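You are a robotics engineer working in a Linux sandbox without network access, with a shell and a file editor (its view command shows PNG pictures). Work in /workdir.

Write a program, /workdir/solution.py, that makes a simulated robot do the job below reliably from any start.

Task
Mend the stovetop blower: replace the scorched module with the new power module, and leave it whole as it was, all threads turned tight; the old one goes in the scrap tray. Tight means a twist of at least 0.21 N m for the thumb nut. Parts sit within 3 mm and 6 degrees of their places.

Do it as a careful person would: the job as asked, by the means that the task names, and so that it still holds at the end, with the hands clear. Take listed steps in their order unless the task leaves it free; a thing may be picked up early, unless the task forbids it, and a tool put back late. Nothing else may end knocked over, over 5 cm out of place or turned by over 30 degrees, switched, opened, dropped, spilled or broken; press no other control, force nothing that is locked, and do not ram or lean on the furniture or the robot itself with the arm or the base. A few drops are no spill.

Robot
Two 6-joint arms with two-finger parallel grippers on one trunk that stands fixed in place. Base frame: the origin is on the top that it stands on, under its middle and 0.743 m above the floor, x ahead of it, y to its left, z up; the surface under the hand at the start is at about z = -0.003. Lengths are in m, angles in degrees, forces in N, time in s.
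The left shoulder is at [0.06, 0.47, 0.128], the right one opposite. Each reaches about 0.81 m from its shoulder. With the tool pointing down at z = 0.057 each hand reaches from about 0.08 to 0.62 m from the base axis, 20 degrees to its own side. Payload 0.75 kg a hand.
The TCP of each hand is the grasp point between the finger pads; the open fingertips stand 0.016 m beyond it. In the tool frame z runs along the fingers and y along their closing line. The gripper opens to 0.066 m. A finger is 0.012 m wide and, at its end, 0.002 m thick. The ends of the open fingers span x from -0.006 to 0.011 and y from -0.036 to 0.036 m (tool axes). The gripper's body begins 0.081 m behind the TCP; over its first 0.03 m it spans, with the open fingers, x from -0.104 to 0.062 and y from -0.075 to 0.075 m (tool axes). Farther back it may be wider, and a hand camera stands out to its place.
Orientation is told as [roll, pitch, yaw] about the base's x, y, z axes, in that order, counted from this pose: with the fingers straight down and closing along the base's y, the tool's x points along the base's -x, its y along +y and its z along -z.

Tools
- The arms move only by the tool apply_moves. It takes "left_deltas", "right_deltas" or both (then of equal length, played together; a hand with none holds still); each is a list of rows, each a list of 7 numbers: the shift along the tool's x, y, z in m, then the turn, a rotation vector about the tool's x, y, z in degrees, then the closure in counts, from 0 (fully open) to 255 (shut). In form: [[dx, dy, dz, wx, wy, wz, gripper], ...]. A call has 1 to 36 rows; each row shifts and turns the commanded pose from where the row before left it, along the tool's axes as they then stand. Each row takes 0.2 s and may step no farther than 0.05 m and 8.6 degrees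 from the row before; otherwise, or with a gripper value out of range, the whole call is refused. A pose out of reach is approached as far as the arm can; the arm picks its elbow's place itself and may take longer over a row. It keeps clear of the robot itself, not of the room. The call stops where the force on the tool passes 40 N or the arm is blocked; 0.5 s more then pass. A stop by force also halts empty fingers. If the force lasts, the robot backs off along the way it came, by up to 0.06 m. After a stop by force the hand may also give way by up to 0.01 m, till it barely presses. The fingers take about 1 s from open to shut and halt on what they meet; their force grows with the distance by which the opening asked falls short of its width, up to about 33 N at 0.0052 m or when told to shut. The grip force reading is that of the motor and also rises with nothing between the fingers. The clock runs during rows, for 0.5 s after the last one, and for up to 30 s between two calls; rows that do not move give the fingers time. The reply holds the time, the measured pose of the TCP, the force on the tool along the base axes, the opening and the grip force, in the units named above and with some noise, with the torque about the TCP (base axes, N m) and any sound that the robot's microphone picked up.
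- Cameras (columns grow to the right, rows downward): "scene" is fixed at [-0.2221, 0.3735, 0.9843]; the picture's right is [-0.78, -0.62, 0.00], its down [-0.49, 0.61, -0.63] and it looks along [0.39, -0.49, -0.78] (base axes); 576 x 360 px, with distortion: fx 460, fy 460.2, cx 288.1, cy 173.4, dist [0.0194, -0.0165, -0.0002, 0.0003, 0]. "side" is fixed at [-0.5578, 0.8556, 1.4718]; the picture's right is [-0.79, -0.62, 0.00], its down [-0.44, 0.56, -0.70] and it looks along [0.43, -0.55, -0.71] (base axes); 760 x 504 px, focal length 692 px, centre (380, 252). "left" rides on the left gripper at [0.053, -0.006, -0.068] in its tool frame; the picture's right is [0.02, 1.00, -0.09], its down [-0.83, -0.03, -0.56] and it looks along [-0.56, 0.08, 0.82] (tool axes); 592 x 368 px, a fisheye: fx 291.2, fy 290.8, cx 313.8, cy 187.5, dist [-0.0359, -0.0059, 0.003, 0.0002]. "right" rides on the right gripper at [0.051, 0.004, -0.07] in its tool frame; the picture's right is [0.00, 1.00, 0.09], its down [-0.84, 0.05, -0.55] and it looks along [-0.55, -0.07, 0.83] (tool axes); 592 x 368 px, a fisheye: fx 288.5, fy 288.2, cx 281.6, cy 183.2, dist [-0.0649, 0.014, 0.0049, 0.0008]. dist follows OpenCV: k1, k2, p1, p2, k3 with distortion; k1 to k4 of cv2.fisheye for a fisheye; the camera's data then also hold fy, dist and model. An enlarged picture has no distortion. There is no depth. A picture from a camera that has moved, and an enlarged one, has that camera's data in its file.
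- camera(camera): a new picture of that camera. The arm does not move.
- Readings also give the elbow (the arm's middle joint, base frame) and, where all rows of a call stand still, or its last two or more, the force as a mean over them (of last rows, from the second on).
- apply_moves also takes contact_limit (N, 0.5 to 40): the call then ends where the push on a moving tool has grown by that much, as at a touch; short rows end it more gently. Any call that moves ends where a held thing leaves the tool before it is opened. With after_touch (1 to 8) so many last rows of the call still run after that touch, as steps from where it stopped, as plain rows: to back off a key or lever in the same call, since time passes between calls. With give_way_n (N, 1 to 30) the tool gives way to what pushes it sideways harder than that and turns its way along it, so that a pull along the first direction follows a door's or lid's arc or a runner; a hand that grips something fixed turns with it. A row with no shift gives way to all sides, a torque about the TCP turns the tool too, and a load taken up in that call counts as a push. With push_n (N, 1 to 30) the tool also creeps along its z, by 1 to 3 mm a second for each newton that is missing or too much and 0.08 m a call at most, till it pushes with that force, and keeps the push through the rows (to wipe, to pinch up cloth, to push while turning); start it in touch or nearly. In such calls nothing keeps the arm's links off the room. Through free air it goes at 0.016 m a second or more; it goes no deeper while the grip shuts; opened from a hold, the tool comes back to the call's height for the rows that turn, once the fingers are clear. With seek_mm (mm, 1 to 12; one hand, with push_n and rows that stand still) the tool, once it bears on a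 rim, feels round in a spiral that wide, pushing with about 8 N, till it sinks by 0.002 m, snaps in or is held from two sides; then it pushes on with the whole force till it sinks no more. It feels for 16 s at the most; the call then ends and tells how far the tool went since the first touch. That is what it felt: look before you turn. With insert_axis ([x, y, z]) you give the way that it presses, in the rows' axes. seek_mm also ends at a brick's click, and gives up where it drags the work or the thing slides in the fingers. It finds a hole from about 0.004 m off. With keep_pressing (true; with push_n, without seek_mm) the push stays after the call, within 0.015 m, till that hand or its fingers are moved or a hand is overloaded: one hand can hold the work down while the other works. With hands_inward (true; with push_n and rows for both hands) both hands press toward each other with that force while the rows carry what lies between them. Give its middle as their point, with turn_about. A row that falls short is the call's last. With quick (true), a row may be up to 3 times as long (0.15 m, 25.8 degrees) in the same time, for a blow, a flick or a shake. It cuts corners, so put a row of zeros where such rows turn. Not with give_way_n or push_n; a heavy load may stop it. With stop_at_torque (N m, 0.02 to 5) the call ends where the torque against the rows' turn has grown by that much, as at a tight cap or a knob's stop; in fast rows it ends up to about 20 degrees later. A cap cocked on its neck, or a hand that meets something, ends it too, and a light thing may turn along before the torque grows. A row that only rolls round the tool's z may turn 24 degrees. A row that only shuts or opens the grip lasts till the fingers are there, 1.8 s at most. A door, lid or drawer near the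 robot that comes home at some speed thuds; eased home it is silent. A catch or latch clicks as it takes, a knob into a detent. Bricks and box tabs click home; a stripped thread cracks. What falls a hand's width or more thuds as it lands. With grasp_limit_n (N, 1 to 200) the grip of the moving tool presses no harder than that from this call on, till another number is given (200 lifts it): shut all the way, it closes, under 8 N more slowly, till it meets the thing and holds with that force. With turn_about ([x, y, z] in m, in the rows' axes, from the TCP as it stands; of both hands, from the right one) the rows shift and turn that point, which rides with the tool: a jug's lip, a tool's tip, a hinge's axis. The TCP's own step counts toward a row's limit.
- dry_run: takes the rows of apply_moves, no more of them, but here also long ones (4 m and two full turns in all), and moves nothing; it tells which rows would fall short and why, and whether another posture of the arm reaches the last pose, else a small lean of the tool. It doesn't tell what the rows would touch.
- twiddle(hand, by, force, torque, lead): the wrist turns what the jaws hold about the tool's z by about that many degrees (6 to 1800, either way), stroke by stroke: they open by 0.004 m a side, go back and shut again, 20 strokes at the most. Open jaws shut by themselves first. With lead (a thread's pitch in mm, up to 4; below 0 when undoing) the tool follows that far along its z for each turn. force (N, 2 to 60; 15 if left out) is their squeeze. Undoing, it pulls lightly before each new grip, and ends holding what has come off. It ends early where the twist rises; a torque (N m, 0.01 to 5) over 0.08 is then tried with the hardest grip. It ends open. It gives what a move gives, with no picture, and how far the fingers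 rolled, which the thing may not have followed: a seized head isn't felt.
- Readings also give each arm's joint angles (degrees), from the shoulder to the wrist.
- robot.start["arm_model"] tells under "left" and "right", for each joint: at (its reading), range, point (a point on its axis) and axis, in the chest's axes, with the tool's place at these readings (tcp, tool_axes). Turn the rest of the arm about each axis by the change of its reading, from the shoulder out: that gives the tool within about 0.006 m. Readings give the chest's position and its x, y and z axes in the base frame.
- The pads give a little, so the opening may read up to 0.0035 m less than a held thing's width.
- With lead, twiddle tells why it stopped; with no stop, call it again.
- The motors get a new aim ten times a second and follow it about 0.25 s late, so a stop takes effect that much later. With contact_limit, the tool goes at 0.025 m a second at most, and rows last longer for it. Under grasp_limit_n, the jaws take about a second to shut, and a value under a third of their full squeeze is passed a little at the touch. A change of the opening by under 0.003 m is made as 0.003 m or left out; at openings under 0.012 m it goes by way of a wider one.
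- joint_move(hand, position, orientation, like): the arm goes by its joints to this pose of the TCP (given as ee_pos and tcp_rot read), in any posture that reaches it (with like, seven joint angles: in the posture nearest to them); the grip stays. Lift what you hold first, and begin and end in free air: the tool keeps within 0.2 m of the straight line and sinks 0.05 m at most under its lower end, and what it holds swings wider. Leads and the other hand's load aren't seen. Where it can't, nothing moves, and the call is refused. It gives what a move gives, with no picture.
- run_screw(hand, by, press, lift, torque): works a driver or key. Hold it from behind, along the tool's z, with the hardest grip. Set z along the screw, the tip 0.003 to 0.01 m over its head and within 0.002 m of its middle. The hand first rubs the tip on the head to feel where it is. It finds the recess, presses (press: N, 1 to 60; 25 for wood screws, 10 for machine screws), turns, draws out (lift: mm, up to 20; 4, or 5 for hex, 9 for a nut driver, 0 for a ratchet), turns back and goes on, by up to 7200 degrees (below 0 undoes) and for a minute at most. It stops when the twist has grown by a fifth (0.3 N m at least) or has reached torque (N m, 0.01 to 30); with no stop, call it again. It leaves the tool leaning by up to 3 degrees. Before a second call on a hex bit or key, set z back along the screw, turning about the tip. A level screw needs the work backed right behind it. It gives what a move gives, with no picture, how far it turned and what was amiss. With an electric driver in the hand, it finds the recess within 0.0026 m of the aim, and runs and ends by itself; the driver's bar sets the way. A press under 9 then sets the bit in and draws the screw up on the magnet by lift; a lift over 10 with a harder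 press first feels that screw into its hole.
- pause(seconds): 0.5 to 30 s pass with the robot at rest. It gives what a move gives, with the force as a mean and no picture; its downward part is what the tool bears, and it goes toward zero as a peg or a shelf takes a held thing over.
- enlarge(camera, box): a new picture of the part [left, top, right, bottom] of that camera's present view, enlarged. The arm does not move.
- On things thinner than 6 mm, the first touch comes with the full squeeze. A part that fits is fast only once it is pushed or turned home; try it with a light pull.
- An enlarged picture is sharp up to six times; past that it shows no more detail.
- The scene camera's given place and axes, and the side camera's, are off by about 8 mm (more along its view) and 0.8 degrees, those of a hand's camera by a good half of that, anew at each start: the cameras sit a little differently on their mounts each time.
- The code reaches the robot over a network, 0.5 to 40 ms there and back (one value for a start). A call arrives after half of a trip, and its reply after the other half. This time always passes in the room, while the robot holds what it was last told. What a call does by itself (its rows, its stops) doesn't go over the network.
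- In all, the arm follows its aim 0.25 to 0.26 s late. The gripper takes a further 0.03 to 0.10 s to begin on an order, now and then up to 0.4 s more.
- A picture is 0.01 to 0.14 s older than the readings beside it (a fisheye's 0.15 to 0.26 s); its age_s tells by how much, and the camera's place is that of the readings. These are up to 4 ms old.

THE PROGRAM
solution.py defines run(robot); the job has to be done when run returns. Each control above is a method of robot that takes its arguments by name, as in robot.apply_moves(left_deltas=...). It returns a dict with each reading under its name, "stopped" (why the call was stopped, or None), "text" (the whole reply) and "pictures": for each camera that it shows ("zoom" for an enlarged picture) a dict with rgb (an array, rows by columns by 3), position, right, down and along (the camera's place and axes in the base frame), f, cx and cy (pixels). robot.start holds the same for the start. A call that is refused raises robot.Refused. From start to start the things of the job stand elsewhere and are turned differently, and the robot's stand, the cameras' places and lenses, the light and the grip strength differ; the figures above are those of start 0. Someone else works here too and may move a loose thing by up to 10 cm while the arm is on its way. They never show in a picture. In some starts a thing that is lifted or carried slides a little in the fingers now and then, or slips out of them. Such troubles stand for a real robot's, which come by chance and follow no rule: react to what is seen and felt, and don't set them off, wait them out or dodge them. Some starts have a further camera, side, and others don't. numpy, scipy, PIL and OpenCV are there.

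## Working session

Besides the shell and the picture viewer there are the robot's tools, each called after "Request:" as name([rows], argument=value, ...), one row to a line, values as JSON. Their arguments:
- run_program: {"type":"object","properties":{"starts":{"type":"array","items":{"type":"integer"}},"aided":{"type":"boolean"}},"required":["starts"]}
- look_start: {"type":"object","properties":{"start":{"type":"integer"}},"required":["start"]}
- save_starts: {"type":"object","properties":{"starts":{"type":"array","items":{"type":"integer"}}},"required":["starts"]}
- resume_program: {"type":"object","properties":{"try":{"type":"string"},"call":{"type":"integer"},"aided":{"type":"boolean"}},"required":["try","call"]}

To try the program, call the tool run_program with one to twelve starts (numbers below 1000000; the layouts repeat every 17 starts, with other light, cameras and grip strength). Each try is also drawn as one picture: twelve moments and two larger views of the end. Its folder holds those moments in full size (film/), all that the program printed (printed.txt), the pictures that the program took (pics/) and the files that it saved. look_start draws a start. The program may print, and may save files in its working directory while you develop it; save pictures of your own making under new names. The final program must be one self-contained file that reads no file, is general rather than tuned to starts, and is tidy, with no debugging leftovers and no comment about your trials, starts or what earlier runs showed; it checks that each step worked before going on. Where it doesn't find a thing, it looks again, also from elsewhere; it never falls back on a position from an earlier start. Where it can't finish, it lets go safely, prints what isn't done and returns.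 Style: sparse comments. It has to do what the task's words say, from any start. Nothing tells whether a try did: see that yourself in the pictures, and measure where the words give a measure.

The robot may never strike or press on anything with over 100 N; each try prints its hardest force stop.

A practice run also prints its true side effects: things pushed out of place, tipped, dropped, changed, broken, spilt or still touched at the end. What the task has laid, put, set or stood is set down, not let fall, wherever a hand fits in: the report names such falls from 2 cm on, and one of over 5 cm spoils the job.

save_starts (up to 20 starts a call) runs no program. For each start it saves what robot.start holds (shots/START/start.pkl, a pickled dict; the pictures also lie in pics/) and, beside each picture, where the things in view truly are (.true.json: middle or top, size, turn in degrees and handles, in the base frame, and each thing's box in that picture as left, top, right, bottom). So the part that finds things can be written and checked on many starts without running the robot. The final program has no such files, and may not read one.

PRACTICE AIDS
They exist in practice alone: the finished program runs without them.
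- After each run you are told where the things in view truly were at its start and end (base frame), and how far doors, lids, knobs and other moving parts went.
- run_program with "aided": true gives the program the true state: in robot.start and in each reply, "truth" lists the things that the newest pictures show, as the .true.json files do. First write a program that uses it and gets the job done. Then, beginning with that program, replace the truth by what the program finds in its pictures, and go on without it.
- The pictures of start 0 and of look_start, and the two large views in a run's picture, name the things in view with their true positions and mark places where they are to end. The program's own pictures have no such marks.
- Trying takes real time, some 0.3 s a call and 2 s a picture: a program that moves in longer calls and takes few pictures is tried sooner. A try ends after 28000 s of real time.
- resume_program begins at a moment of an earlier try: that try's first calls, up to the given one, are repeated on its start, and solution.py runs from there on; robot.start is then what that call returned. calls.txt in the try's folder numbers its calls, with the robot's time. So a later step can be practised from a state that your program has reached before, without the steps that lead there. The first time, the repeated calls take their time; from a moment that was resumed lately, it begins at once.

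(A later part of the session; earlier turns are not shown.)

Request:
run_program(starts=[0,1,2,3,5,6,7,9,10,13,14,16], aided=true)

```text
start 0: the program ran to its end; ended at 2178 s after 1089 calls; force stops 0; side effects: none; picture: runs/033_start0/film.png
truly, at the start (base frame, m): blower foot middle [0.129, 0.068, 0.077], turned -10.0 degrees; power module middle [0.099, -0.051, 0.003], turned -172.0 degrees; heat sink middle [0.129, 0.068, 0.117], turned -10.0 degrees; motor bracket middle [0.126, 0.055, 0.156], turned -10.0 degrees; propeller middle [0.121, 0.025, 0.162], turned -10.0 degrees; thumb nut middle [0.078, 0.077, 0.152], turned -10.0 degrees; thumb nut middle [0.179, 0.059, 0.153], turned 65.0 degrees; scorched module middle [0.129, 0.068, 0.083], turned -10.0 degrees; scrap top [0.069, -0.234, 0.0], turned 6.0 degrees; leaflet middle [0.449, 0.2, 0.136], turned -81.0 degrees
truly, at the end (base frame, m): blower foot middle [0.131, 0.069, 0.077], turned -13.0 degrees; power module middle [0.131, 0.07, 0.083], turned -13.0 degrees; copper plate middle [0.13, 0.069, 0.093], turned -13.0 degrees; heat sink middle [0.131, 0.069, 0.117], turned 167.0 degrees; motor bracket middle [0.128, 0.057, 0.156], turned -13.0 degrees; propeller middle [0.121, 0.027, 0.162], turned -13.0 degrees; thumb nut middle [0.081, 0.081, 0.152], turned 132.0 degrees; thumb nut middle [0.181, 0.058, 0.152], turned -76.0 degrees; scorched module middle [0.07, -0.236, 0.007], turned 97.0 degrees; scrap top [0.069, -0.234, 0.0], turned 6.0 degrees; leaflet middle [0.449, 0.2, 0.136], turned -81.0 degrees; scrap tray middle [0.069, -0.234, 0.009], turned 6.0 degrees
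Mishap: stopped in row 5 (left hand): the held thing left the tool; the commanded pose is now the measured one
inject 447 heat sink [256. 139.  33.]
Mishap: injected
inject 602 first nut [ 75.  75. 170.]
Mishap: injected
The blower is mended, and the scorched module is in the scrap tray.
1089 calls 1966 s

start 1: the program ran to its end; ended at 2052 s after 997 calls; force stops 0; side effects: none; picture: runs/033_start1/film.png
truly, at the start (base frame, m): blower foot middle [0.257, -0.101, 0.076], turned -91.0 degrees; power module middle [0.273, 0.095, -0.001], turned 111.0 degrees; copper plate middle [0.257, -0.101, 0.093], turned -91.0 degrees; heat sink middle [0.257, -0.101, 0.117], turned -91.0 degrees; motor bracket middle [0.243, -0.101, 0.158], turned -91.0 degrees; propeller middle [0.212, -0.1, 0.164], turned -91.0 degrees; thumb nut middle [0.259, -0.048, 0.155], turned -61.0 degrees; thumb nut middle [0.256, -0.154, 0.154], turned -91.0 degrees; scrap top [0.218, -0.299, -0.004], turned -89.0 degrees; leaflet middle [0.481, 0.306, 0.118], turned -78.0 degrees; scrap tray middle [0.218, -0.299, 0.004], turned -89.0 degrees
truly, at the end (base frame, m): blower foot middle [0.257, -0.101, 0.076], turned -92.0 degrees; power module middle [0.256, -0.101, 0.082], turned 178.0 degrees; copper plate middle [0.256, -0.101, 0.093], turned -92.0 degrees; heat sink middle [0.256, -0.1, 0.117], turned -92.0 degrees; motor bracket middle [0.243, -0.101, 0.158], turned -92.0 degrees; propeller middle [0.212, -0.1, 0.164], turned -92.0 degrees; thumb nut middle [0.258, -0.047, 0.154], turned 164.0 degrees; thumb nut middle [0.255, -0.154, 0.154], turned -143.0 degrees; scorched module middle [0.215, -0.307, 0.003], turned 1.0 degrees; scrap top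 [0.218, -0.299, -0.004], turned -89.0 degrees; scrap tray middle [0.218, -0.299, 0.004], turned -89.0 degrees; leaflet middle [0.481, 0.306, 0.118], turned -78.0 degrees
inject 281 heat sink [256. -94. 181.]
Mishap: injected
Mishap: the fingers missed the copper plate
Mishap: the fingers missed the copper plate
Mishap: the fingers missed the copper plate
Mishap: the fingers missed the copper plate
Mishap: the fingers missed the copper plate
inject 572 second nut [  -2. -124.   35.]
Mishap: injected
The blower is mended, and the scorched module is in the scrap tray.
997 calls 1848 s

start 2: the program ran to its end; ended at 1824 s after 736 calls; force stops 0; side effects: sf sink on the floor; picture: runs/033_start2/film.png
truly, at the start (base frame, m): blower foot middle [0.135, -0.053, 0.081], turned -68.0 degrees; power module middle [0.151, 0.073, 0.002], turned -180.0 degrees; copper plate middle [0.135, -0.053, 0.097], turned -68.0 degrees; heat sink middle [0.135, -0.053, 0.122], turned -68.0 degrees; motor bracket middle [0.122, -0.058, 0.164], turned -68.0 degrees; propeller middle [0.092, -0.07, 0.17], turned -68.0 degrees; thumb nut middle [0.115, -0.003, 0.161], turned -135.0 degrees; thumb nut middle [0.155, -0.104, 0.162], turned 54.0 degrees; scorched module middle [0.135, -0.053, 0.087], turned -68.0 degrees; scrap top [0.136, -0.288, 0.0], turned -87.0 degrees; leaflet middle [0.446, 0.212, 0.12], turned -99.0 degrees; scrap tray middle [0.136, -0.288, 0.008], turned -87.0 degrees
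truly, at the end (base frame, m): blower foot middle [0.129, -0.055, 0.081], turned -67.0 degrees; power module middle [0.151, 0.073, 0.002], turned -180.0 degrees; copper plate middle [0.129, -0.055, 0.098], turned -67.0 degrees; heat sink middle [0.075, -0.101, -0.724], turned 175.0 degrees; motor bracket middle [0.283, -0.186, 0.032], turned -121.0 degrees; propeller middle [0.266, -0.175, 0.058], turned -121.0 degrees; thumb nut middle [0.317, -0.285, 0.004], turned 24.0 degrees; thumb nut middle [0.258, -0.325, 0.004], turned -44.0 degrees; scorched module middle [0.129, -0.055, 0.087], turned -67.0 degrees; scrap top [0.136, -0.288, 0.0], turned -87.0 degrees; leaflet middle [0.446, 0.212, 0.12], turned -99.0 degrees; scrap tray middle [0.136, -0.288, 0.008], turned -87.0 degrees
inject 300 heat sink [ 76. -85. 215.]
Mishap: injected
Mishap: the heat sink can't be found
Mishap: the heat sink can't be found
Mishap: the heat sink can't be found
Mishap: the heat sink can't be found
Mishap: the heat sink can't be found
Mishap: the heat sink can't be found
Not done: take the heat sink off; take the copper plate off; scrap the scorched module; put the power module on; put the copper plate on; put the heat sink on; put the motor bracket on; put the second nut on; put the first nut on; tighten the nuts; clear the left hand; clear the right hand.
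736 calls 1453 s

start 3: the program ran to its end; ended at 2198 s after 1094 calls; force stops 0; side effects: none; picture: runs/033_start3/film.png
truly, at the start (base frame, m): blower foot middle [0.248, 0.117, 0.078], turned -110.0 degrees; power module middle [0.112, 0.013, 0.0], turned 177.0 degrees; copper plate middle [0.248, 0.117, 0.095], turned -110.0 degrees; heat sink middle [0.248, 0.117, 0.119], turned -110.0 degrees; motor bracket middle [0.235, 0.122, 0.161], turned -110.0 degrees; propeller middle [0.205, 0.133, 0.167], turned -110.0 degrees; thumb nut middle [0.266, 0.168, 0.157], turned 0.0 degrees; thumb nut middle [0.229, 0.067, 0.156], turned -110.0 degrees; scorched module middle [0.248, 0.117, 0.084], turned -110.0 degrees; scrap top [0.051, -0.173, -0.002], turned -88.0 degrees; leaflet middle [0.466, 0.385, 0.132], turned -84.0 degrees
truly, at the end (base frame, m): blower foot middle [0.245, 0.116, 0.078], turned -116.0 degrees; power module middle [0.245, 0.116, 0.084], turned 64.0 degrees; copper plate middle [0.245, 0.116, 0.095], turned -115.0 degrees; heat sink middle [0.245, 0.116, 0.119], turned -115.0 degrees; motor bracket middle [0.232, 0.122, 0.161], turned -116.0 degrees; propeller middle [0.204, 0.135, 0.167], turned -116.0 degrees; thumb nut middle [0.269, 0.164, 0.156], turned -121.0 degrees; thumb nut middle [0.222, 0.068, 0.157], turned -38.0 degrees; scorched module middle [0.052, -0.174, 0.004], turned -179.0 degrees; scrap top [0.051, -0.173, -0.002], turned -88.0 degrees; leaflet middle [0.466, 0.385, 0.132], turned -84.0 degrees
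inject 299 motor bracket [ 78. 141.  20.]
Mishap: injected
inject 364 scorched module [248. 115. 181.]
Mishap: injected
inject 451 copper plate [217. 283.  57.]
Mishap: injected
The blower is mended, and the scorched module is in the scrap tray.
1094 calls 2160 s

start 5: the program ran to its end; ended at 2246 s after 1020 calls; force stops 0; side effects: none; picture: runs/033_start5/film.png
truly, at the start (base frame, m): blower foot middle [0.2, 0.204, 0.074], turned -121.0 degrees; power module middle [0.098, -0.159, -0.001], turned -124.0 degrees; copper plate middle [0.2, 0.204, 0.09], turned -121.0 degrees; heat sink middle [0.2, 0.204, 0.114], turned -121.0 degrees; motor bracket middle [0.188, 0.211, 0.153], turned -121.0 degrees; propeller middle [0.162, 0.227, 0.159], turned -121.0 degrees; thumb nut middle [0.226, 0.249, 0.151], turned -158.0 degrees; thumb nut middle [0.173, 0.16, 0.151], turned -180.0 degrees; scrap top [0.155, -0.021, -0.003], turned -62.0 degrees; leaflet middle [0.447, 0.245, 0.127], turned -97.0 degrees
truly, at the end (base frame, m): blower foot middle [0.198, 0.202, 0.074], turned -118.0 degrees; power module middle [0.198, 0.202, 0.08], turned 62.0 degrees; copper plate middle [0.198, 0.202, 0.09], turned -118.0 degrees; heat sink middle [0.198, 0.201, 0.114], turned -118.0 degrees; motor bracket middle [0.186, 0.208, 0.153], turned -119.0 degrees; propeller middle [0.159, 0.223, 0.159], turned -119.0 degrees; thumb nut middle [0.252, 0.357, 0.0], turned -96.0 degrees; thumb nut middle [0.125, 0.156, 0.003], turned 23.0 degrees; scorched module middle [0.151, -0.017, 0.003], turned 28.0 degrees; scrap top [0.155, -0.021, -0.003], turned -62.0 degrees; leaflet middle [0.447, 0.245, 0.127], turned -97.0 degrees
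inject 351 power module [ 81. -99.  37.]
Mishap: injected
Mishap: stopped in row 8 (left hand): the held thing left the tool; the commanded pose is now the measured one
inject 518 second nut [174. 159. 170.]
Mishap: injected
Mishap: the second nut can't be found
Mishap: the second nut can't be found
Mishap: the second nut can't be found
Mishap: the second nut can't be found
Mishap: the second nut can't be found
Mishap: the hand can't get at the second nut
Not done: put the second nut on; put the first nut on; tighten the nuts; clear the left hand; clear the right hand.
1020 calls 1689 s

start 6: the program ran to its end; ended at 1001 s after 409 calls; force stops 0; side effects: none; picture: runs/033_start6/film.png
truly, at the start (base frame, m): blower foot middle [0.285, 0.029, 0.07], turned -86.0 degrees; power module middle [0.08, 0.072, 0.0], turned 7.0 degrees; copper plate middle [0.285, 0.029, 0.086], turned -86.0 degrees; heat sink middle [0.285, 0.029, 0.108], turned -86.0 degrees; motor bracket middle [0.273, 0.028, 0.146], turned -86.0 degrees; propeller middle [0.244, 0.026, 0.151], turned -86.0 degrees; thumb nut middle [0.282, 0.078, 0.142], turned -86.0 degrees; thumb nut middle [0.289, -0.02, 0.143], turned -161.0 degrees; scorched module middle [0.285, 0.029, 0.076], turned -86.0 degrees; scrap top [0.147, -0.274, -0.002], turned -79.0 degrees; leaflet middle [0.462, 0.165, 0.121], turned -95.0 degrees; scrap tray middle [0.147, -0.274, 0.006], turned -79.0 degrees
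truly, at the end (base frame, m): 
inject 149 first nut [245.  79. 230.]
Mishap: injected
inject 389 copper plate [268.  21. 167.]
Mishap: injected
Mishap: the hand can't get at the copper plate
Mishap: the hand can't get at the copper plate
Mishap: the hand can't get at the copper plate
Mishap: the hand can't get at the copper plate
Mishap: the hand can't get at the copper plate
Mishap: the hand can't get at the copper plate
Not done: put the copper plate on; put the heat sink on; put the motor bracket on; put the second nut on; put the first nut on; tighten the nuts; clear the left hand; clear the right hand.
409 calls 778 s

start 7: the program ran to its end; ended at 1112 s after 440 calls; force stops 0; side effects: none; picture: runs/033_start7/film.png
truly, at the start (base frame, m): blower foot middle [0.199, 0.185, 0.067], turned -107.0 degrees; power module middle [0.172, -0.008, -0.003], turned -82.0 degrees; copper plate middle [0.199, 0.185, 0.082], turned -107.0 degrees; heat sink middle [0.199, 0.185, 0.105], turned -107.0 degrees; motor bracket middle [0.187, 0.188, 0.142], turned -107.0 degrees; propeller middle [0.159, 0.197, 0.148], turned -107.0 degrees; thumb nut middle [0.213, 0.231, 0.14], turned 102.0 degrees; thumb nut middle [0.185, 0.138, 0.138], turned -107.0 degrees; scrap top [0.223, -0.11, -0.005], turned 130.0 degrees; leaflet middle [0.398, 0.236, 0.123], turned -94.0 degrees
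truly, at the end (base frame, m): blower foot middle [0.201, 0.184, 0.067], turned -106.0 degrees; power module middle [0.201, 0.184, 0.073], turned 164.0 degrees; copper plate middle [0.102, 0.228, -0.005], turned -132.0 degrees; heat sink middle [0.043, 0.284, 0.009], turned 0.0 degrees; motor bracket middle [-0.018, 0.187, 0.019], turned -129.0 degrees; propeller middle [-0.014, 0.184, 0.048], turned -129.0 degrees; thumb nut middle [0.219, 0.323, -0.002], turned -161.0 degrees; thumb nut middle [0.24, 0.363, -0.002], turned -78.0 degrees; scorched module middle [0.222, -0.11, 0.001], turned 129.0 degrees; scrap top [0.223, -0.11, -0.005], turned 130.0 degrees; leaflet middle [0.398, 0.236, 0.123], turned -94.0 degrees
inject 295 motor bracket [ 42. 159.  30.]
Mishap: injected
inject 420 copper plate [189. 186. 162.]
Mishap: injected
Mishap: the hand can't get at the copper plate
Mishap: the hand can't get at the copper plate
Mishap: the hand can't get at the copper plate
Mishap: the hand can't get at the copper plate
Mishap: the hand can't get at the copper plate
Mishap: the hand can't get at the copper plate
Not done: put the copper plate on; put the heat sink on; put the motor bracket on; put the second nut on; put the first nut on; tighten the nuts; clear the left hand; clear the right hand.
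440 calls 896 s

start 9: the program ran to its end; ended at 2052 s after 887 calls; force stops 0; side effects: none; picture: runs/033_start9/film.png
truly, at the start (base frame, m): blower foot middle [0.136, -0.013, 0.077], turned -100.0 degrees; power module middle [0.043, -0.113, 0.002], turned -159.0 degrees; copper plate middle [0.136, -0.013, 0.093], turned -100.0 degrees; heat sink middle [0.136, -0.013, 0.117], turned -100.0 degrees; motor bracket middle [0.123, -0.01, 0.157], turned -100.0 degrees; propeller middle [0.093, -0.005, 0.163], turned -100.0 degrees; thumb nut middle [0.146, 0.038, 0.155], turned -116.0 degrees; thumb nut middle [0.127, -0.064, 0.153], turned -100.0 degrees; scorched module middle [0.136, -0.013, 0.083], turned -100.0 degrees; scrap top [0.222, -0.257, 0.0], turned -89.0 degrees; leaflet middle [0.326, 0.369, 0.12], turned -76.0 degrees; scrap tray middle [0.222, -0.257, 0.008], turned -89.0 degrees
truly, at the end (base frame, m): blower foot middle [0.136, -0.012, 0.077], turned -101.0 degrees; power module middle [0.158, -0.001, 0.086], turned 33.0 degrees; copper plate middle [0.283, -0.125, 0.039], turned 164.0 degrees; heat sink middle [0.282, -0.123, 0.016], turned 164.0 degrees; motor bracket middle [0.058, -0.239, 0.03], turned 60.0 degrees; propeller middle [0.074, -0.249, 0.055], turned 60.0 degrees; thumb nut middle [0.36, -0.224, 0.004], turned -112.0 degrees; thumb nut middle [0.34, -0.285, 0.004], turned -134.0 degrees; scorched module middle [0.218, -0.26, 0.006], turned -178.0 degrees; scrap top [0.222, -0.257, 0.0], turned -89.0 degrees; leaflet middle [0.326, 0.369, 0.12], turned -76.0 degrees; scrap tray middle [0.222, -0.257, 0.008], turned -89.0 degrees
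inject 318 power module [133. -13. 158.]
Mishap: injected
Mishap: the power module isn't seen in its seat
Mishap: the power module doesn't stay in place
Mishap: the power module can't be found
Mishap: the power module can't be found
Mishap: the power module can't be found
Mishap: the power module doesn't stay in place
Not done: put the power module on; put the copper plate on; put the heat sink on; put the motor bracket on; put the second nut on; put the first nut on; tighten the nuts; clear the left hand; clear the right hand.
887 calls 1495 s

start 10: the program ran to its end; ended at 859 s after 347 calls; force stops 13, the hardest at 45 N; side effects: none; picture: runs/033_start10/film.png
truly, at the start (base frame, m): blower foot middle [0.131, 0.097, 0.071], turned -32.0 degrees; power module middle [0.106, -0.274, 0.004], turned 159.0 degrees; copper plate middle [0.131, 0.097, 0.085], turned -32.0 degrees; heat sink middle [0.131, 0.097, 0.107], turned -32.0 degrees; motor bracket middle [0.125, 0.087, 0.142], turned -32.0 degrees; propeller middle [0.11, 0.063, 0.147], turned -32.0 degrees; thumb nut middle [0.092, 0.122, 0.14], turned 25.0 degrees; thumb nut middle [0.17, 0.072, 0.14], turned -42.0 degrees; scorched module middle [0.131, 0.097, 0.076], turned -32.0 degrees; scrap top [0.254, -0.13, 0.002], turned 128.0 degrees; leaflet middle [0.421, 0.205, 0.123], turned -103.0 degrees
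truly, at the end (base frame, m): blower foot middle [0.131, 0.094, 0.071], turned -30.0 degrees; power module middle [0.106, -0.274, 0.004], turned 159.0 degrees; copper plate middle [0.131, 0.094, 0.085], turned -30.0 degrees; heat sink middle [0.131, 0.094, 0.107], turned -30.0 degrees; motor bracket middle [0.17, 0.235, 0.029], turned 118.0 degrees; propeller middle [0.185, 0.243, 0.051], turned 110.0 degrees; thumb nut middle [0.255, 0.321, 0.005], turned 36.0 degrees; thumb nut middle [0.078, 0.22, 0.005], turned -93.0 degrees; scorched module middle [0.131, 0.094, 0.076], turned -30.0 degrees; scrap top [0.254, -0.13, 0.002], turned 128.0 degrees; leaflet middle [0.421, 0.205, 0.123], turned -103.0 degrees; scrap tray middle [0.254, -0.13, 0.01], turned 128.0 degrees
ow 7 (left hand): the force on the tool passed its limit at 43 N (the readings are from after the stop); the commanded pose is now the measured one
Mishap: stopped in row 6 (left hand): the force on the tool passed its limit at 45 N (the readings are from after the stop); the commanded pose is now the measured one
Mishap: stopped in row 6 (left hand): the force on the tool passed its limit at 42 N (the readings are from after the stop); the commanded pose is now the measured one
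Mishap: stopped in row 7 (left hand): the force on the tool passed its limit at 41 N (the readings are from after the stop); the commanded pose is now the measured one
Mishap: stopped in row 7 (left hand): the force on the tool passed its limit at 43 N (the readings are from after the stop); the commanded pose is now the measured one
Mishap: stopped in row 7 (left hand): the force on the tool passed its limit at 44 N (the readings are from after the stop); the commanded pose is now the measured one
Mishap: stopped in row 8 (left hand): the force on the tool passed its limit at 41 N (the readings are from after the stop); the commanded pose is now the measured one
Mishap: stopped in row 7 (left hand): the force on the tool passed its limit at 42 N (the readings are from after the stop); the commanded pose is now the measured one
Mishap: stopped in row 7 (left hand): the force on the tool passed its limit at 41 N (the readings are from after the stop); the commanded pose is now the measured one
Mishap: stopped in row 8 (left hand): the force on the tool passed its limit at 40 N (the readings are from after the stop); the commanded pose is now the measured one
Mishap: stopped in row 7 (left hand): the force on the tool passed its limit at 43 N (the readings are from after the stop); the commanded pose is now the measured one
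Mishap: stopped in row 7 (left hand): the force on the tool passed its limit at 44 N (the readings are from after the stop); the commanded pose is now the measured one
Mishap: stopped in row 7 (left hand): the force on the tool passed its limit at 42 N (the readings are from after the stop); the commanded pose is now the measured one
Not done: take the motor bracket off; take the heat sink off; take the copper plate off; scrap the scorched module; put the power module on; put the copper plate on; put the heat sink on; put the motor bracket on; put the second nut on; put the first nut on; tighten the nuts; clear the left hand; clear the right hand.
347 calls 788 s

start 13: the program ran to its end; ended at 1705 s after 804 calls; force stops 0; side effects: none; picture: runs/033_start13/film.png
truly, at the start (base frame, m): blower foot middle [0.171, 0.098, 0.075], turned -125.0 degrees; power module middle [0.202, -0.031, 0.0], turned -21.0 degrees; copper plate middle [0.171, 0.098, 0.091], turned -125.0 degrees; heat sink middle [0.171, 0.098, 0.115], turned -125.0 degrees; motor bracket middle [0.159, 0.106, 0.155], turned -125.0 degrees; propeller middle [0.134, 0.123, 0.161], turned -125.0 degrees; thumb nut middle [0.2, 0.14, 0.152], turned 164.0 degrees; thumb nut middle [0.141, 0.055, 0.152], turned -6.0 degrees; scorched module middle [0.171, 0.098, 0.081], turned -125.0 degrees; scrap top [0.204, -0.233, -0.002], turned -91.0 degrees; leaflet middle [0.339, 0.446, 0.12], turned -83.0 degrees; scrap tray middle [0.204, -0.233, 0.006], turned -91.0 degrees
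truly, at the end (base frame, m): blower foot middle [0.169, 0.098, 0.075], turned -127.0 degrees; power module middle [0.169, 0.098, 0.081], turned 144.0 degrees; heat sink middle [0.169, 0.098, 0.115], turned -127.0 degrees; motor bracket middle [0.159, 0.106, 0.155], turned -127.0 degrees; propeller middle [0.134, 0.124, 0.161], turned -127.0 degrees; thumb nut middle [0.2, 0.14, 0.151], turned 175.0 degrees; thumb nut middle [0.138, 0.057, 0.151], turned 33.0 degrees; scorched module middle [0.203, -0.236, 0.004], turned 179.0 degrees; scrap top [0.204, -0.233, -0.002], turned -91.0 degrees; leaflet middle [0.339, 0.446, 0.12], turned -83.0 degrees; scrap tray middle [0.204, -0.233, 0.006], turned -91.0 degrees
Mishap: the fingers missed the scorched module
inject 397 copper plate [163.  96. 172.]
Mishap: injected
The blower is mended, and the scorched module is in the scrap tray.
804 calls 1609 s

start 14: the program ran to its end; ended at 2007 s after 896 calls; force stops 1, the hardest at 40 N; side effects: none; picture: runs/033_start14/film.png
truly, at the start (base frame, m): blower foot middle [0.083, 0.171, 0.07], turned -122.0 degrees; power module middle [0.204, -0.013, 0.003], turned -113.0 degrees; copper plate middle [0.083, 0.171, 0.085], turned -122.0 degrees; heat sink middle [0.083, 0.171, 0.107], turned -122.0 degrees; motor bracket middle [0.073, 0.177, 0.143], turned -122.0 degrees; propeller middle [0.049, 0.192, 0.148], turned -122.0 degrees; thumb nut middle [0.108, 0.21, 0.139], turned -122.0 degrees; thumb nut middle [0.059, 0.131, 0.141], turned -42.0 degrees; scorched module middle [0.083, 0.171, 0.076], turned -122.0 degrees; scrap top [0.158, -0.248, 0.001], turned -89.0 degrees; leaflet middle [0.382, 0.276, 0.14], turned -96.0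 degrees; scrap tray middle [0.158, -0.248, 0.009], turned -89.0 degrees
truly, at the end (base frame, m): blower foot middle [0.093, 0.167, 0.07], turned -135.0 degrees; power module middle [0.093, 0.167, 0.076], turned 45.0 degrees; copper plate middle [0.093, 0.167, 0.085], turned -135.0 degrees; heat sink middle [0.092, 0.167, 0.107], turned -134.0 degrees; motor bracket middle [0.083, 0.176, 0.143], turned -135.0 degrees; propeller middle [0.064, 0.196, 0.148], turned -135.0 degrees; thumb nut middle [0.126, 0.201, 0.139], turned 95.0 degrees; thumb nut middle [0.06, 0.134, 0.139], turned -124.0 degrees; scorched module middle [0.157, -0.251, 0.007], turned -179.0 degrees; scrap top [0.158, -0.248, 0.001], turned -89.0 degrees; leaflet middle [0.382, 0.276, 0.14], turned -96.0 degrees; scrap tray middle [0.158, -0.248, 0.009], turned -89.0 degrees
inject 252 heat sink [ 75. 172. 162.]
Mishap: injected
Mishap: stopped in row 2 (left hand): the force on the tool passed its limit at 40 N (the readings are from after the stop); the commanded pose is now the measured one
inject 540 motor bracket [ 78. 174. 149.]
Mishap: injected
inject 563 second nut [ 52. 135. 150.]
Mishap: injected
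The blower is mended, and the scorched module is in the scrap tray.
896 calls 1856 s

start 16: the program ran to its end; ended at 2648 s after 1355 calls; force stops 0; side effects: none; picture: runs/033_start16/film.png
truly, at the start (base frame, m): blower foot middle [0.161, 0.017, 0.072], turned -108.0 degrees; power module middle [0.199, 0.189, 0.005], turned -54.0 degrees; copper plate middle [0.161, 0.017, 0.087], turned -107.0 degrees; heat sink middle [0.161, 0.017, 0.109], turned -107.0 degrees; motor bracket middle [0.149, 0.02, 0.145], turned -107.0 degrees; propeller middle [0.122, 0.029, 0.15], turned -107.0 degrees; thumb nut middle [0.175, 0.061, 0.142], turned -11.0 degrees; thumb nut middle [0.147, -0.028, 0.141], turned -107.0 degrees; scorched module middle [0.161, 0.017, 0.078], turned -107.0 degrees; scrap top [0.09, -0.226, 0.003], turned -23.0 degrees; leaflet middle [0.446, 0.29, 0.139], turned -86.0 degrees; scrap tray middle [0.09, -0.226, 0.011], turned -23.0 degrees
truly, at the end (base frame, m): blower foot middle [0.165, 0.027, 0.072], turned -108.0 degrees; power module middle [0.165, 0.027, 0.078], turned 162.0 degrees; copper plate middle [0.165, 0.027, 0.087], turned -108.0 degrees; heat sink middle [0.165, 0.027, 0.109], turned -108.0 degrees; motor bracket middle [0.153, 0.031, 0.145], turned -108.0 degrees; propeller middle [0.127, 0.04, 0.15], turned -108.0 degrees; thumb nut middle [0.18, 0.071, 0.141], turned 159.0 degrees; thumb nut middle [0.15, -0.018, 0.141], turned -50.0 degrees; scorched module middle [0.089, -0.226, 0.008], turned -114.0 degrees; scrap top [0.09, -0.226, 0.003], turned -23.0 degrees; leaflet middle [0.446, 0.29, 0.139], turned -86.0 degrees; scrap tray middle [0.09, -0.226, 0.011], turned -23.0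 degrees
inject 279 heat sink [237. 283.  -7.]
Mishap: injected
Mishap: the fingers missed the scorched module
inject 593 first nut [170.  64. 156.]
Mishap: injected
Mishap: the hand can't get at the first nut
The blower is mended, and the scorched module is in the scrap tray.
1355 calls 2467 s
```

```bash
cd /workdir; grep -n 'INJECT\|=====' runs/033_start10/log.txt | head -20; grep -n AGAIN runs/033_start10/log.txt | head -3 | cut -c1-150; n=$(grep AGAIN runs/033_start10/log.txt | head -1 | cut -d' ' -f1); ./lg 033_start10 $((n-18)) $((n+40)) | cut -c1-140
```

```text
1:0 ===== survey  0 0
50:71 ===== take_off first nut 165 144
162:183 ===== take_off second nut 448 369
223:246 ===== take_off motor bracket 616 495
236:262 INJECT motor bracket [177.8 239.9 43.5] 20.50
275:299 ===== unload  737 626
318:341 ===== unload  840 776
320:342 ===== stand_back  842 778
324:347 ===== stand_back  859 788
237:262 AGAIN injected
243:268 AGAIN stopped in row 7 (left hand): the force on the tool passed its limit at 43 N (the readings are from after the stop); the commanded pose 
249:274 AGAIN stopped in row 6 (left hand): the force on the tool passed its limit at 45 N (the readings are from after the stop); the commanded pose 
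246 look second nut .59 [1.2 -.6 6.0 0 0 -.8]
246 ===== take_off motor bracket 616 495
247 grip motor bracket 15.00
249 look blower .66 [.1 .1 -.2 -.1 0 -.2]
256 closed motor bracket -1.53 [.1 1.3 -1.2 .2 -.2 -.1]
258 look motor bracket .58 [-.2 .7 .3 1.1 -1.1 .3]
262 INJECT motor bracket [177.8 239.9 43.5] 20.50
262 AGAIN injected
265 look motor bracket .22 [-2.2 .8 -.2 .1 3.4 1.9]
266 look motor bracket .20 [-1.7 1.8 -.5 -.9 .8 .1]
267 !! stopped in row 7 (left hand): the force on the tool passed its limit at 43 N (the readings are from after the stop); the commanded po
268 AGAIN stopped in row 7 (left hand): the force on the tool passed its limit at 43 N (the readings are from after the stop); the commanded
271 look motor bracket .23 [-.9 -.2 0 -.5 2.0 -.5]
272 look motor bracket .21 [-1.1 -.1 .3 -.1 1.5 .2]
273 !! stopped in row 6 (left hand): the force on the tool passed its limit at 45 N (the readings are from after the stop); the commanded po
274 AGAIN stopped in row 6 (left hand): the force on the tool passed its limit at 45 N (the readings are from after the stop); the commanded
277 look motor bracket .37 [-.9 -2.2 2.4 -.4 -10.6 -.8]
278 look motor bracket .39 [-.4 -.3 2.1 -1.4 -10.9 -2.1]
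279 !! stopped in row 6 (left hand): the force on the tool passed its limit at 42 N (the readings are from after the stop); the commanded po
280 AGAIN stopped in row 6 (left hand): the force on the tool passed its limit at 42 N (the readings are from after the stop); the commanded
283 look motor bracket .23 [1.2 -.8 -.5 -.1 -1.1 .3]
284 look motor bracket .36 [1.2 -2.9 1.2 -.5 -10.8 -.3]
285 !! stopped in row 7 (left hand): the force on the tool passed its limit at 41 N (the readings are from after the stop); the commanded po
286 AGAIN stopped in row 7 (left hand): the force on the tool passed its limit at 41 N (the readings are from after the stop); the commanded
289 look motor bracket .34 [-.1 -1.2 1.5 -.5 -10.7 -.2]
290 look motor bracket .33 [-.6 -2.2 1.8 -.7 -10.9 -.6]
291 !! stopped in row 7 (left hand): the force on the tool passed its limit at 43 N (the readings are from after the stop); the commanded po
292 AGAIN stopped in row 7 (left hand): the force on the tool passed its limit at 43 N (the readings are from after the stop); the commanded
295 look motor bracket .31 [-.7 -.7 1.0 -1.0 -9.9 -1.0]
296 look motor bracket .22 [-.2 -.7 .2 -.4 1.6 -.2]
297 !! stopped in row 7 (left hand): the force on the tool passed its limit at 44 N (the readings are from after the stop); the commanded po
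298 AGAIN stopped in row 7 (left hand): the force on the tool passed its limit at 44 N (the readings are from after the stop); the commanded
299 ===== unload  737 626
301 look motor bracket .22 [-.3 -.7 .4 -.2 .5 -.2]
302 look motor bracket .25 [-1.5 -.6 .5 .3 3.8 1.3]
```

View /workdir/runs/033_start10/film.png

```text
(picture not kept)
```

```bash
cd /workdir && ./ag '033_start1[346]' 4 5 | grep -v '^[0-9]* grip.*-1000' | cut -c1-130
```

```text
## 033_start13
301 look scorched module .69 [-.1 0 -.1 0 .6 -.1]
302 grip scorched module 13.70
305 look scorched module .76 [.5 .6 .3 0 0 .1]
310 closed scorched module -41.46 [-.4 -1.1 -1.0 -.3 .1 .2]
310 AGAIN the fingers missed the scorched module
314 confirm scrap tray .51 [199.6 -235.2 -3.1]
314 grip scorched module 13.70
315 grip scorched module 13.70
317 look scorched module .20 [.8 21.0 .3 0 0 2.6]
325 confirm scorched module .74 [52.9 -157.4 -6.4]
391 look copper plate .75 [-.9 .8 .8 -1.2 -.6 .2]
393 look copper plate .73 [-.4 -.5 -.1 .7 0 -.2]
395 !! None ['heard: thud']
397 INJECT copper plate [162.8 95.7 172.3] .00
397 AGAIN injected
401 confirm copper plate .67 [164.3 96.1 86.0]
401 truth True copper plate [170.0 97.0 91.0] [124.0 41.0 8.0] mine [164.2 96.3 90.2] [.1 .6 10.0]
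402 look blower .58 [.7 .2 -.2 -.2 -.1 .1]
402 misfit copper plate .70 [-.9 .6 -1.0 2.1 -1.0 -.2]
402 ===== put_on heat sink 931 777
## 033_start14
240 grip heat sink 15.00
242 look blower .67 [-.1 .2 -.3 -.2 -.1 .1]
248 closed heat sink -.52 [.1 1.2 -1.2 .5 -.3 -.3]
252 INJECT heat sink [74.9 171.6 162.0] .00
252 AGAIN injected
256 confirm heat sink .71 [75.9 171.7 87.5]
256 truth True heat sink [81.0 169.0 107.0] [116.0 47.0 36.0] mine [75.9 171.6 105.4] [0 0 10.0]
257 look blower .67 [.4 -.1 0 0 -.1 0]
257 misfit heat sink .69 [.5 -.2 .1 -.1 -.1 .2]
258 grip heat sink 15.00
452 entry 0 0 [11.7 12.3] [-.3 -.1 43.0 1.0 .8 .2]
454 touch 1.60 2.11
455 touch .11 2.00
456 !! stopped in row 2 (left hand): the force on the tool passed its limit at 40 N (the readings are from after the stop); the co
457 AGAIN stopped in row 2 (left hand): the force on the tool passed its limit at 40 N (the readings are from after the stop); the
460 look heat sink .69 [.4 .1 1.6 -.3 .1 -.3]
462 look blower .61 [1.1 .8 0 0 0 .1]
464 look heat sink .69 [-.1 -.2 .1 0 .1 -.1]
475 look heat sink .66 [-1.4 -2.2 0 -6.3 3.9 .4]
475 entry 0 0 [7.9 -2.5] [-.3 .1 52.3 -5.3 3.4 .5]
530 look motor bracket .58 [.6 -.6 0 -.1 -1.7 -.2]
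533 look motor bracket .55 [-.1 0 -.4 -.1 0 .1]
534 look blower .62 [0 0 0 0 0 -.1]
540 INJECT motor bracket [77.5 174.0 148.7] .00
540 AGAIN injected
544 confirm motor bracket .63 [77.3 173.9 123.6]
544 truth True motor bracket [72.0 178.0 143.0] [112.0 37.0 54.0] mine [64.7 184.6 146.6] [0 0 10.0]
545 look blower .62 [0 0 -.1 0 0 .1]
545 misfit motor bracket .60 [0 -.2 -.5 .5 -.1 -.4]
545 ===== put_on second nut 1247 992
554 look second nut .53 [.3 -.3 .4 -1.6 .7 0]
556 look second nut .61 [-.5 .1 .2 1.2 -.4 0]
557 look blower .54 [-.4 -.6 1.0 -.5 -.3 -.2]
563 INJECT second nut [52.3 135.0 149.6] .00
563 AGAIN injected
567 confirm second nut .67 [52.5 134.7 137.5]
567 truth True thumb nut [57.0 132.0 146.0] [24.0 24.0 14.0] mine [52.5 134.7 144.6] [.1 0 10.0]
568 look blower .53 [.5 1.1 -1.3 .4 .2 -.2]
568 misfit second nut .67 [-.1 .6 6.1 -.6 0 .2]
569 stroke room 80 7.51 -142.06 [-90.3 -3.1 107.5 -3.6 73.5 -7.2]
## 033_start16
271 look heat sink .73 [.2 -.5 -.5 -.4 -.2 -.1]
273 look heat sink .77 [.4 -.1 .1 -.1 -.2 .1]
275 touch 3.50 -1.05
279 INJECT heat sink [237.5 282.6 -6.7] 46.20
279 AGAIN injected
282 look heat sink .76 [.7 -.4 1.3 -.7 -.6 0]
284 touch 3.91 -.83
285 touch .40 -1.23
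289 look heat sink .73 [0 -.2 .1 -.2 -.2 -.2]
289 ===== take_off copper plate 715 589
312 grip scorched module 10.80
313 grip scorched module 10.80
315 look blower .64 [.4 -.3 -.1 .1 .1 -.2]
321 closed scorched module 6.46 [-1.1 -1.8 -3.4 -.5 1.0 -.6]
321 AGAIN the fingers missed the scorched module
325 confirm scrap tray .52 [89.3 -226.4 -5.4]
325 grip scorched module 10.80
326 grip scorched module 10.80
328 look blower .67 [-.1 .5 .3 0 0 -.1]
334 closed scorched module -.94 [0 -.6 -1.1 .1 -.1 .1]
585 look first nut .63 [-.1 .2 .3 .5 .4 0]
586 look blower .56 [.9 0 .5 .1 -.3 -.3]
591 !! None ['heard: thud']
593 INJECT first nut [169.9 63.9 156.3] .00
593 AGAIN injected
597 confirm first nut .32 [147.3 75.8 130.9]
605 confirm first nut .62 [143.3 163.9 7.3]
623 touch 4.41 -.90
624 touch .20 -1.10
635 confirm first nut .69 [239.4 121.6 7.4]
636 AGAIN the hand can't get at the first nut
637 grip first nut 14.40
638 grip first nut 14.40
```

```bash
cd /workdir && ./lg 033_start1 278 400 | grep -v touch | cut -c1-140; ./st '033_*' 1
```

```text
281 INJECT heat sink [256.0 -93.9 181.1] .00
281 AGAIN injected
284 confirm heat sink .73 [257.4 -94.1 98.8]
284 truth True heat sink [256.0 -99.0 117.0] [132.0 53.0 41.0] mine [257.4 -94.1 119.0] [0 0 10.0]
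285 look blower .73 [-.1 .2 .2 .1 .1 .1]
285 misfit heat sink .74 [-.1 .4 -.1 .3 .3 .1]
286 grip heat sink 15.00
288 look blower .67 [.3 -.1 -.1 -.1 -.1 -.1]
292 closed heat sink -.21 [.1 -.5 -.9 0 -.1 0]
294 look heat sink .75 [-.1 0 -.2 -.2 -.1 0]
296 look heat sink .73 [0 .2 -.2 0 -.1 0]
303 look heat sink .74 [-.3 -.4 .2 -.1 -.1 0]
303 ===== take_off copper plate 764 607
303 grip copper plate 10.13
304 grip copper plate 10.13
306 look blower .53 [-.5 -.3 -.2 .2 0 .1]
310 closed copper plate -.36 [1.5 -.2 -.6 .2 -.2 -.1]
312 look copper plate .74 [.9 -.2 -1.8 -.7 .1 0]
314 look copper plate .80 [.1 .7 0 -.3 -.4 .1]
321 look copper plate .74 [.4 -1.1 -.6 0 0 -.1]
321 ===== scrap scorched module 799 629
323 confirm scrap tray .58 [221.6 -301.8 -4.8]
323 grip scorched module 7.70
324 grip scorched module 7.70
326 look blower .57 [.8 .1 -.3 0 .1 .1]
330 closed scorched module -.76 [-.6 .1 .2 .3 -.1 .1]
332 look scorched module .76 [-1.1 .9 0 .5 -.5 -.1]
334 look scorched module .78 [.5 -.3 -.3 -.5 -1.0 0]
341 look scorched module .79 [-.8 .4 1.3 0 -.1 .1]
343 confirm scrap tray .59 [222.8 -301.5 -4.4]
343 ===== put_on power module 843 656
343 grip power module 7.70
344 grip power module 7.70
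347 look power module .79 [.7 .2 .2 0 .1 .2]
352 closed power module -.76 [.9 -.9 0 0 0 -.2]
354 look power module .80 [.5 -.6 0 .4 -.6 0]
357 look power module .68 [-.2 .1 0 -1.7 .2 0]
358 look blower .57 [-.9 -.3 .4 0 .1 -.2]
360 look power module .73 [.3 0 .3 .2 0 .1]
366 mounted power module [-.1 .4 .5 0 0 .3]
369 look blower .60 [.4 .5 .4 0 -.2 .2]
369 misfit power module .92 [0 0 .5 .2 -.6 .1]
369 ===== put_on copper plate 890 685
369 grip copper plate 7.60
370 grip copper plate 7.60
372 look copper plate .75 [-.7 -1.1 -1.1 0 0 0]
376 closed copper plate 10.44 [-.1 -.9 -.2 .1 -.1 -.1]
376 AGAIN the fingers missed the copper plate
378 grip copper plate 6.51
379 grip copper plate 6.51
381 look copper plate .77 [-1.5 .4 .2 0 0 -.4]
385 closed copper plate 10.44 [-.3 -.4 -.5 0 0 0]
385 AGAIN the fingers missed the copper plate
387 grip copper plate 6.69
388 grip copper plate 6.69
390 look copper plate .73 [-1.6 -.4 0 0 0 -.4]
394 closed copper plate 10.44 [.1 -.2 -.5 .1 -.2 0]
394 AGAIN the fingers missed the copper plate
396 grip copper plate 6.72
397 grip copper plate 6.72
399 look copper plate .76 [-1.5 .1 -.1 0 0 -.2]
confirm bracket 2 med 0.63 low 0.53@7:305 0.63@14:544
confirm module 133 med 0.23 low 0.00@9:342 0.00@9:344 0.00@9:346 0.00@9:348
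confirm nut 157 med 0.26 low 0.00@0:618 0.00@16:734 0.00@5:534 0.00@5:715
confirm plate 7 med 0.66 low 0.53@6:393 0.53@7:424 0.66@3:455 0.66@6:401
confirm sink 117 med 0.14 low 0.00@2:366 0.00@2:368 0.00@2:370 0.00@2:372
confirm tray 35 med 0.53 low 0.48@13:344 0.50@10:71 0.50@14:73 0.51@13:314
look blower 815 med 0.6 low 0.43@9:323 0.46@14:582 0.46@14:596 0.46@14:599
look bracket 93 med 0.57 low 0.20@10:266 0.21@10:272 0.22@10:265 0.22@10:296
look module 106 med 0.74 low 0.20@13:317 0.29@9:747 0.44@9:382 0.44@9:425
look nut 206 med 0.63 low 0.07@16:640 0.23@5:591 0.23@5:735 0.24@5:882
look plate 89 med 0.73 low 0.66@5:284 0.68@13:278 0.68@5:395 0.69@0:287
look sink 89 med 0.72 low 0.63@13:413 0.66@13:249 0.66@13:417 0.66@14:475
misfit bracket 7 med 0.6 low 0.58@13:476 0.60@14:545 0.60@1:558 0.60@5:499
misfit module 12 med 0.84 low 0.35@9:323 0.55@9:326 0.67@3:368 0.79@5:392
misfit nut 639 med 0.66 low 0.55@10:132 0.56@10:93 0.56@1:696 0.56@1:830
misfit plate 7 med 0.77 low 0.70@13:402 0.75@3:491 0.77@1:486 0.77@5:430
misfit sink 9 med 0.69 low 0.67@5:466 0.68@14:520 0.68@1:525 0.69@13:439
```

```bash
cd /workdir && ./ag '033_start[05]' 1 3 | grep -v '^[0-9]* grip.*-1000' | cut -c1-130 | head -48; ./lg 033_start6 389 402| grep -v 'grip.*-1000' | head; ./lg 033_start7 420 430| grep -v 'grip.*-1000' | head;  grep -h closed runs/033_*/log.txt | python3 -c "
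import sys,re,collections,numpy as np
S=collections.defaultdict(list)
for l in sys.stdin:
    v=l.split('[')[1].split();S[l.split()[2]].append(float(v[2]))
for k,v in S.items(): print(k,np.sort(v))"
```

```text
## 033_start0
387 !! stopped in row 5 (left hand): the held thing left the tool; the commanded pose is now the measured one ['stopped in row 5 (
388 AGAIN stopped in row 5 (left hand): the held thing left the tool; the commanded pose is now the measured one
392 confirm copper plate .73 [249.5 143.2 35.1]
392 truth True copper plate [252.0 150.0 40.0] [123.0 41.0 8.0] mine [249.5 143.2 39.2] [0 0 10.0]
392 grip copper plate 11.51
447 INJECT heat sink [256.0 139.2 32.8] .00
447 AGAIN injected
457 confirm heat sink .80 [255.3 140.7 -4.4]
457 truth True heat sink [259.0 148.0 16.0] [128.0 51.0 39.0] mine [255.3 140.7 15.1] [0 0 10.0]
457 grip heat sink 15.00
602 INJECT first nut [75.0 74.5 169.8] .00
602 AGAIN injected
606 confirm first nut .34 [72.1 76.4 156.4]
606 truth False motor bracket [127.0 56.0 156.0] [123.0 40.0 60.0] mine [75.1 71.5 157.5] [0 0 10.0]
614 confirm first nut .22 [88.8 234.5 -6.7]
## 033_start5
351 INJECT power module [80.6 -99.3 36.7] .00
351 AGAIN injected
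362 confirm power module .84 [78.1 -102.0 -6.3]
362 truth True power module [68.0 -105.0 -1.0] [41.0 41.0 12.0] mine [78.1 -102.1 -.1] [0 0 10.0]
362 grip power module 9.01
386 !! stopped in row 8 (left hand): the held thing left the tool; the commanded pose is now the measured one ['stopped in row 8 (
387 AGAIN stopped in row 8 (left hand): the held thing left the tool; the commanded pose is now the measured one
391 confirm power module .79 [205.4 206.7 75.2]
391 truth True power module [198.0 203.0 80.0] [41.0 41.0 12.0] mine [205.4 206.8 81.4] [.2 0 10.0]
392 look blower .61 [.2 -.1 -.4 .1 -.2 .3]
518 INJECT second nut [174.5 158.6 169.7] .00
518 AGAIN injected
522 confirm second nut .26 [178.1 164.6 148.7]
522 truth False motor bracket [186.0 208.0 153.0] [124.0 40.0 60.0] mine [181.0 160.0 158.3] [0 0 10.0]
530 confirm second nut .27 [131.6 157.9 -6.0]
659 confirm second nut .21 [122.4 -17.5 8.3]
659 AGAIN the second nut can't be found
660 grip second nut 9.21
661 grip second nut 9.21
663 look second nut .25 [-.6 -2.4 .3 0 0 -.8]
730 confirm second nut .24 [476.1 -523.9 7.0]
730 AGAIN the second nut can't be found
731 grip second nut 9.21
732 grip second nut 9.21
735 look second nut .23 [-.6 -2.5 -.1 0 0 -1.6]
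803 confirm second nut .27 [158.3 -23.5 8.0]
803 AGAIN the second nut can't be found
803 grip second nut 9.21
804 grip second nut 9.21
806 look second nut .26 [-.6 -2.8 -.9 .1 -.1 .7]
877 confirm second nut .22 [542.0 -527.9 -.7]
389 INJECT copper plate [268.2 21.3 167.3] .00
389 AGAIN injected
393 confirm copper plate .53 [283.6 21.8 101.2]
401 confirm copper plate .66 [197.7 66.4 -5.6]
402 AGAIN the hand can't get at the copper plate
420 INJECT copper plate [189.0 185.7 162.3] .00
420 AGAIN injected
424 confirm copper plate .53 [187.4 182.7 101.8]
424 truth False power module [201.0 184.0 73.0] [39.0 39.0 12.0] mine [193.9 185.1 83.3] [0 0 10.0]
motor [-3.2 -1.3 -1.2 -1.2 -0.6 -0.6 -0.5 -0.1 -0.1 -0.1  0.2  0.4  0.4  0.6
  0.8  0.9  1.   1.   1.3]
heat [-1.9 -1.4 -1.3 -1.2 -1.  -0.9 -0.8 -0.8 -0.7 -0.7 -0.6 -0.5 -0.2 -0.
  0.   0.   0.3  0.7  0.7  1.   1.4]
copper [-1.8 -1.7 -1.2 -1.2 -1.  -1.  -0.8 -0.8 -0.7 -0.7 -0.6 -0.5 -0.5 -0.5
 -0.2 -0.2 -0.1 -0.1  0.  -0.   0.1  0.1  0.5  0.6  0.6  0.7]
scorched [-3.4 -1.8 -1.6 -1.4 -1.2 -1.2 -1.1 -1.1 -1.  -0.8 -0.4 -0.3 -0.   0.1
  0.2  0.4  0.7]
power [-1.4 -1.4 -1.3 -1.1 -1.1 -1.  -0.7 -0.1  0.   0.6  0.8  0.9]
second [-1.4 -1.1 -0.5 -0.3 -0.3 -0.2 -0.1  0.5]
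first [-1.7 -1.7 -1.5 -0.8 -0.8 -0.7 -0.5 -0.4 -0.4 -0.2 -0.1  0.1  0.7  0.7]
```

```bash
cd /workdir && ls runs/033_start6/dbg | tail -12 | grep jpg; ls runs/033_start7/dbg | tail -12 | grep jpg; grep 'confirm second nut' runs/033_start5/log.txt | awk '$5>0.42' | cut -c1-70; ./sh_ 4 0.5 '6:393,401' '7:424,432' '9:323,326' '5:591,735'
```

```text
0381_look.jpg
0383_look.jpg
0385_look.jpg
0393_confirm.jpg
0401_confirm.jpg
0407_look.jpg
0414_look.jpg
0416_look.jpg
0424_confirm.jpg
0432_confirm.jpg
588 confirm second nut 0.55 [139.5 -30.5 17.1]
657 confirm second nut 0.45 [123.1 -16.7 7.6]
1018 confirm second nut 0.50 [539.9 -507.2 43.6]
10
```

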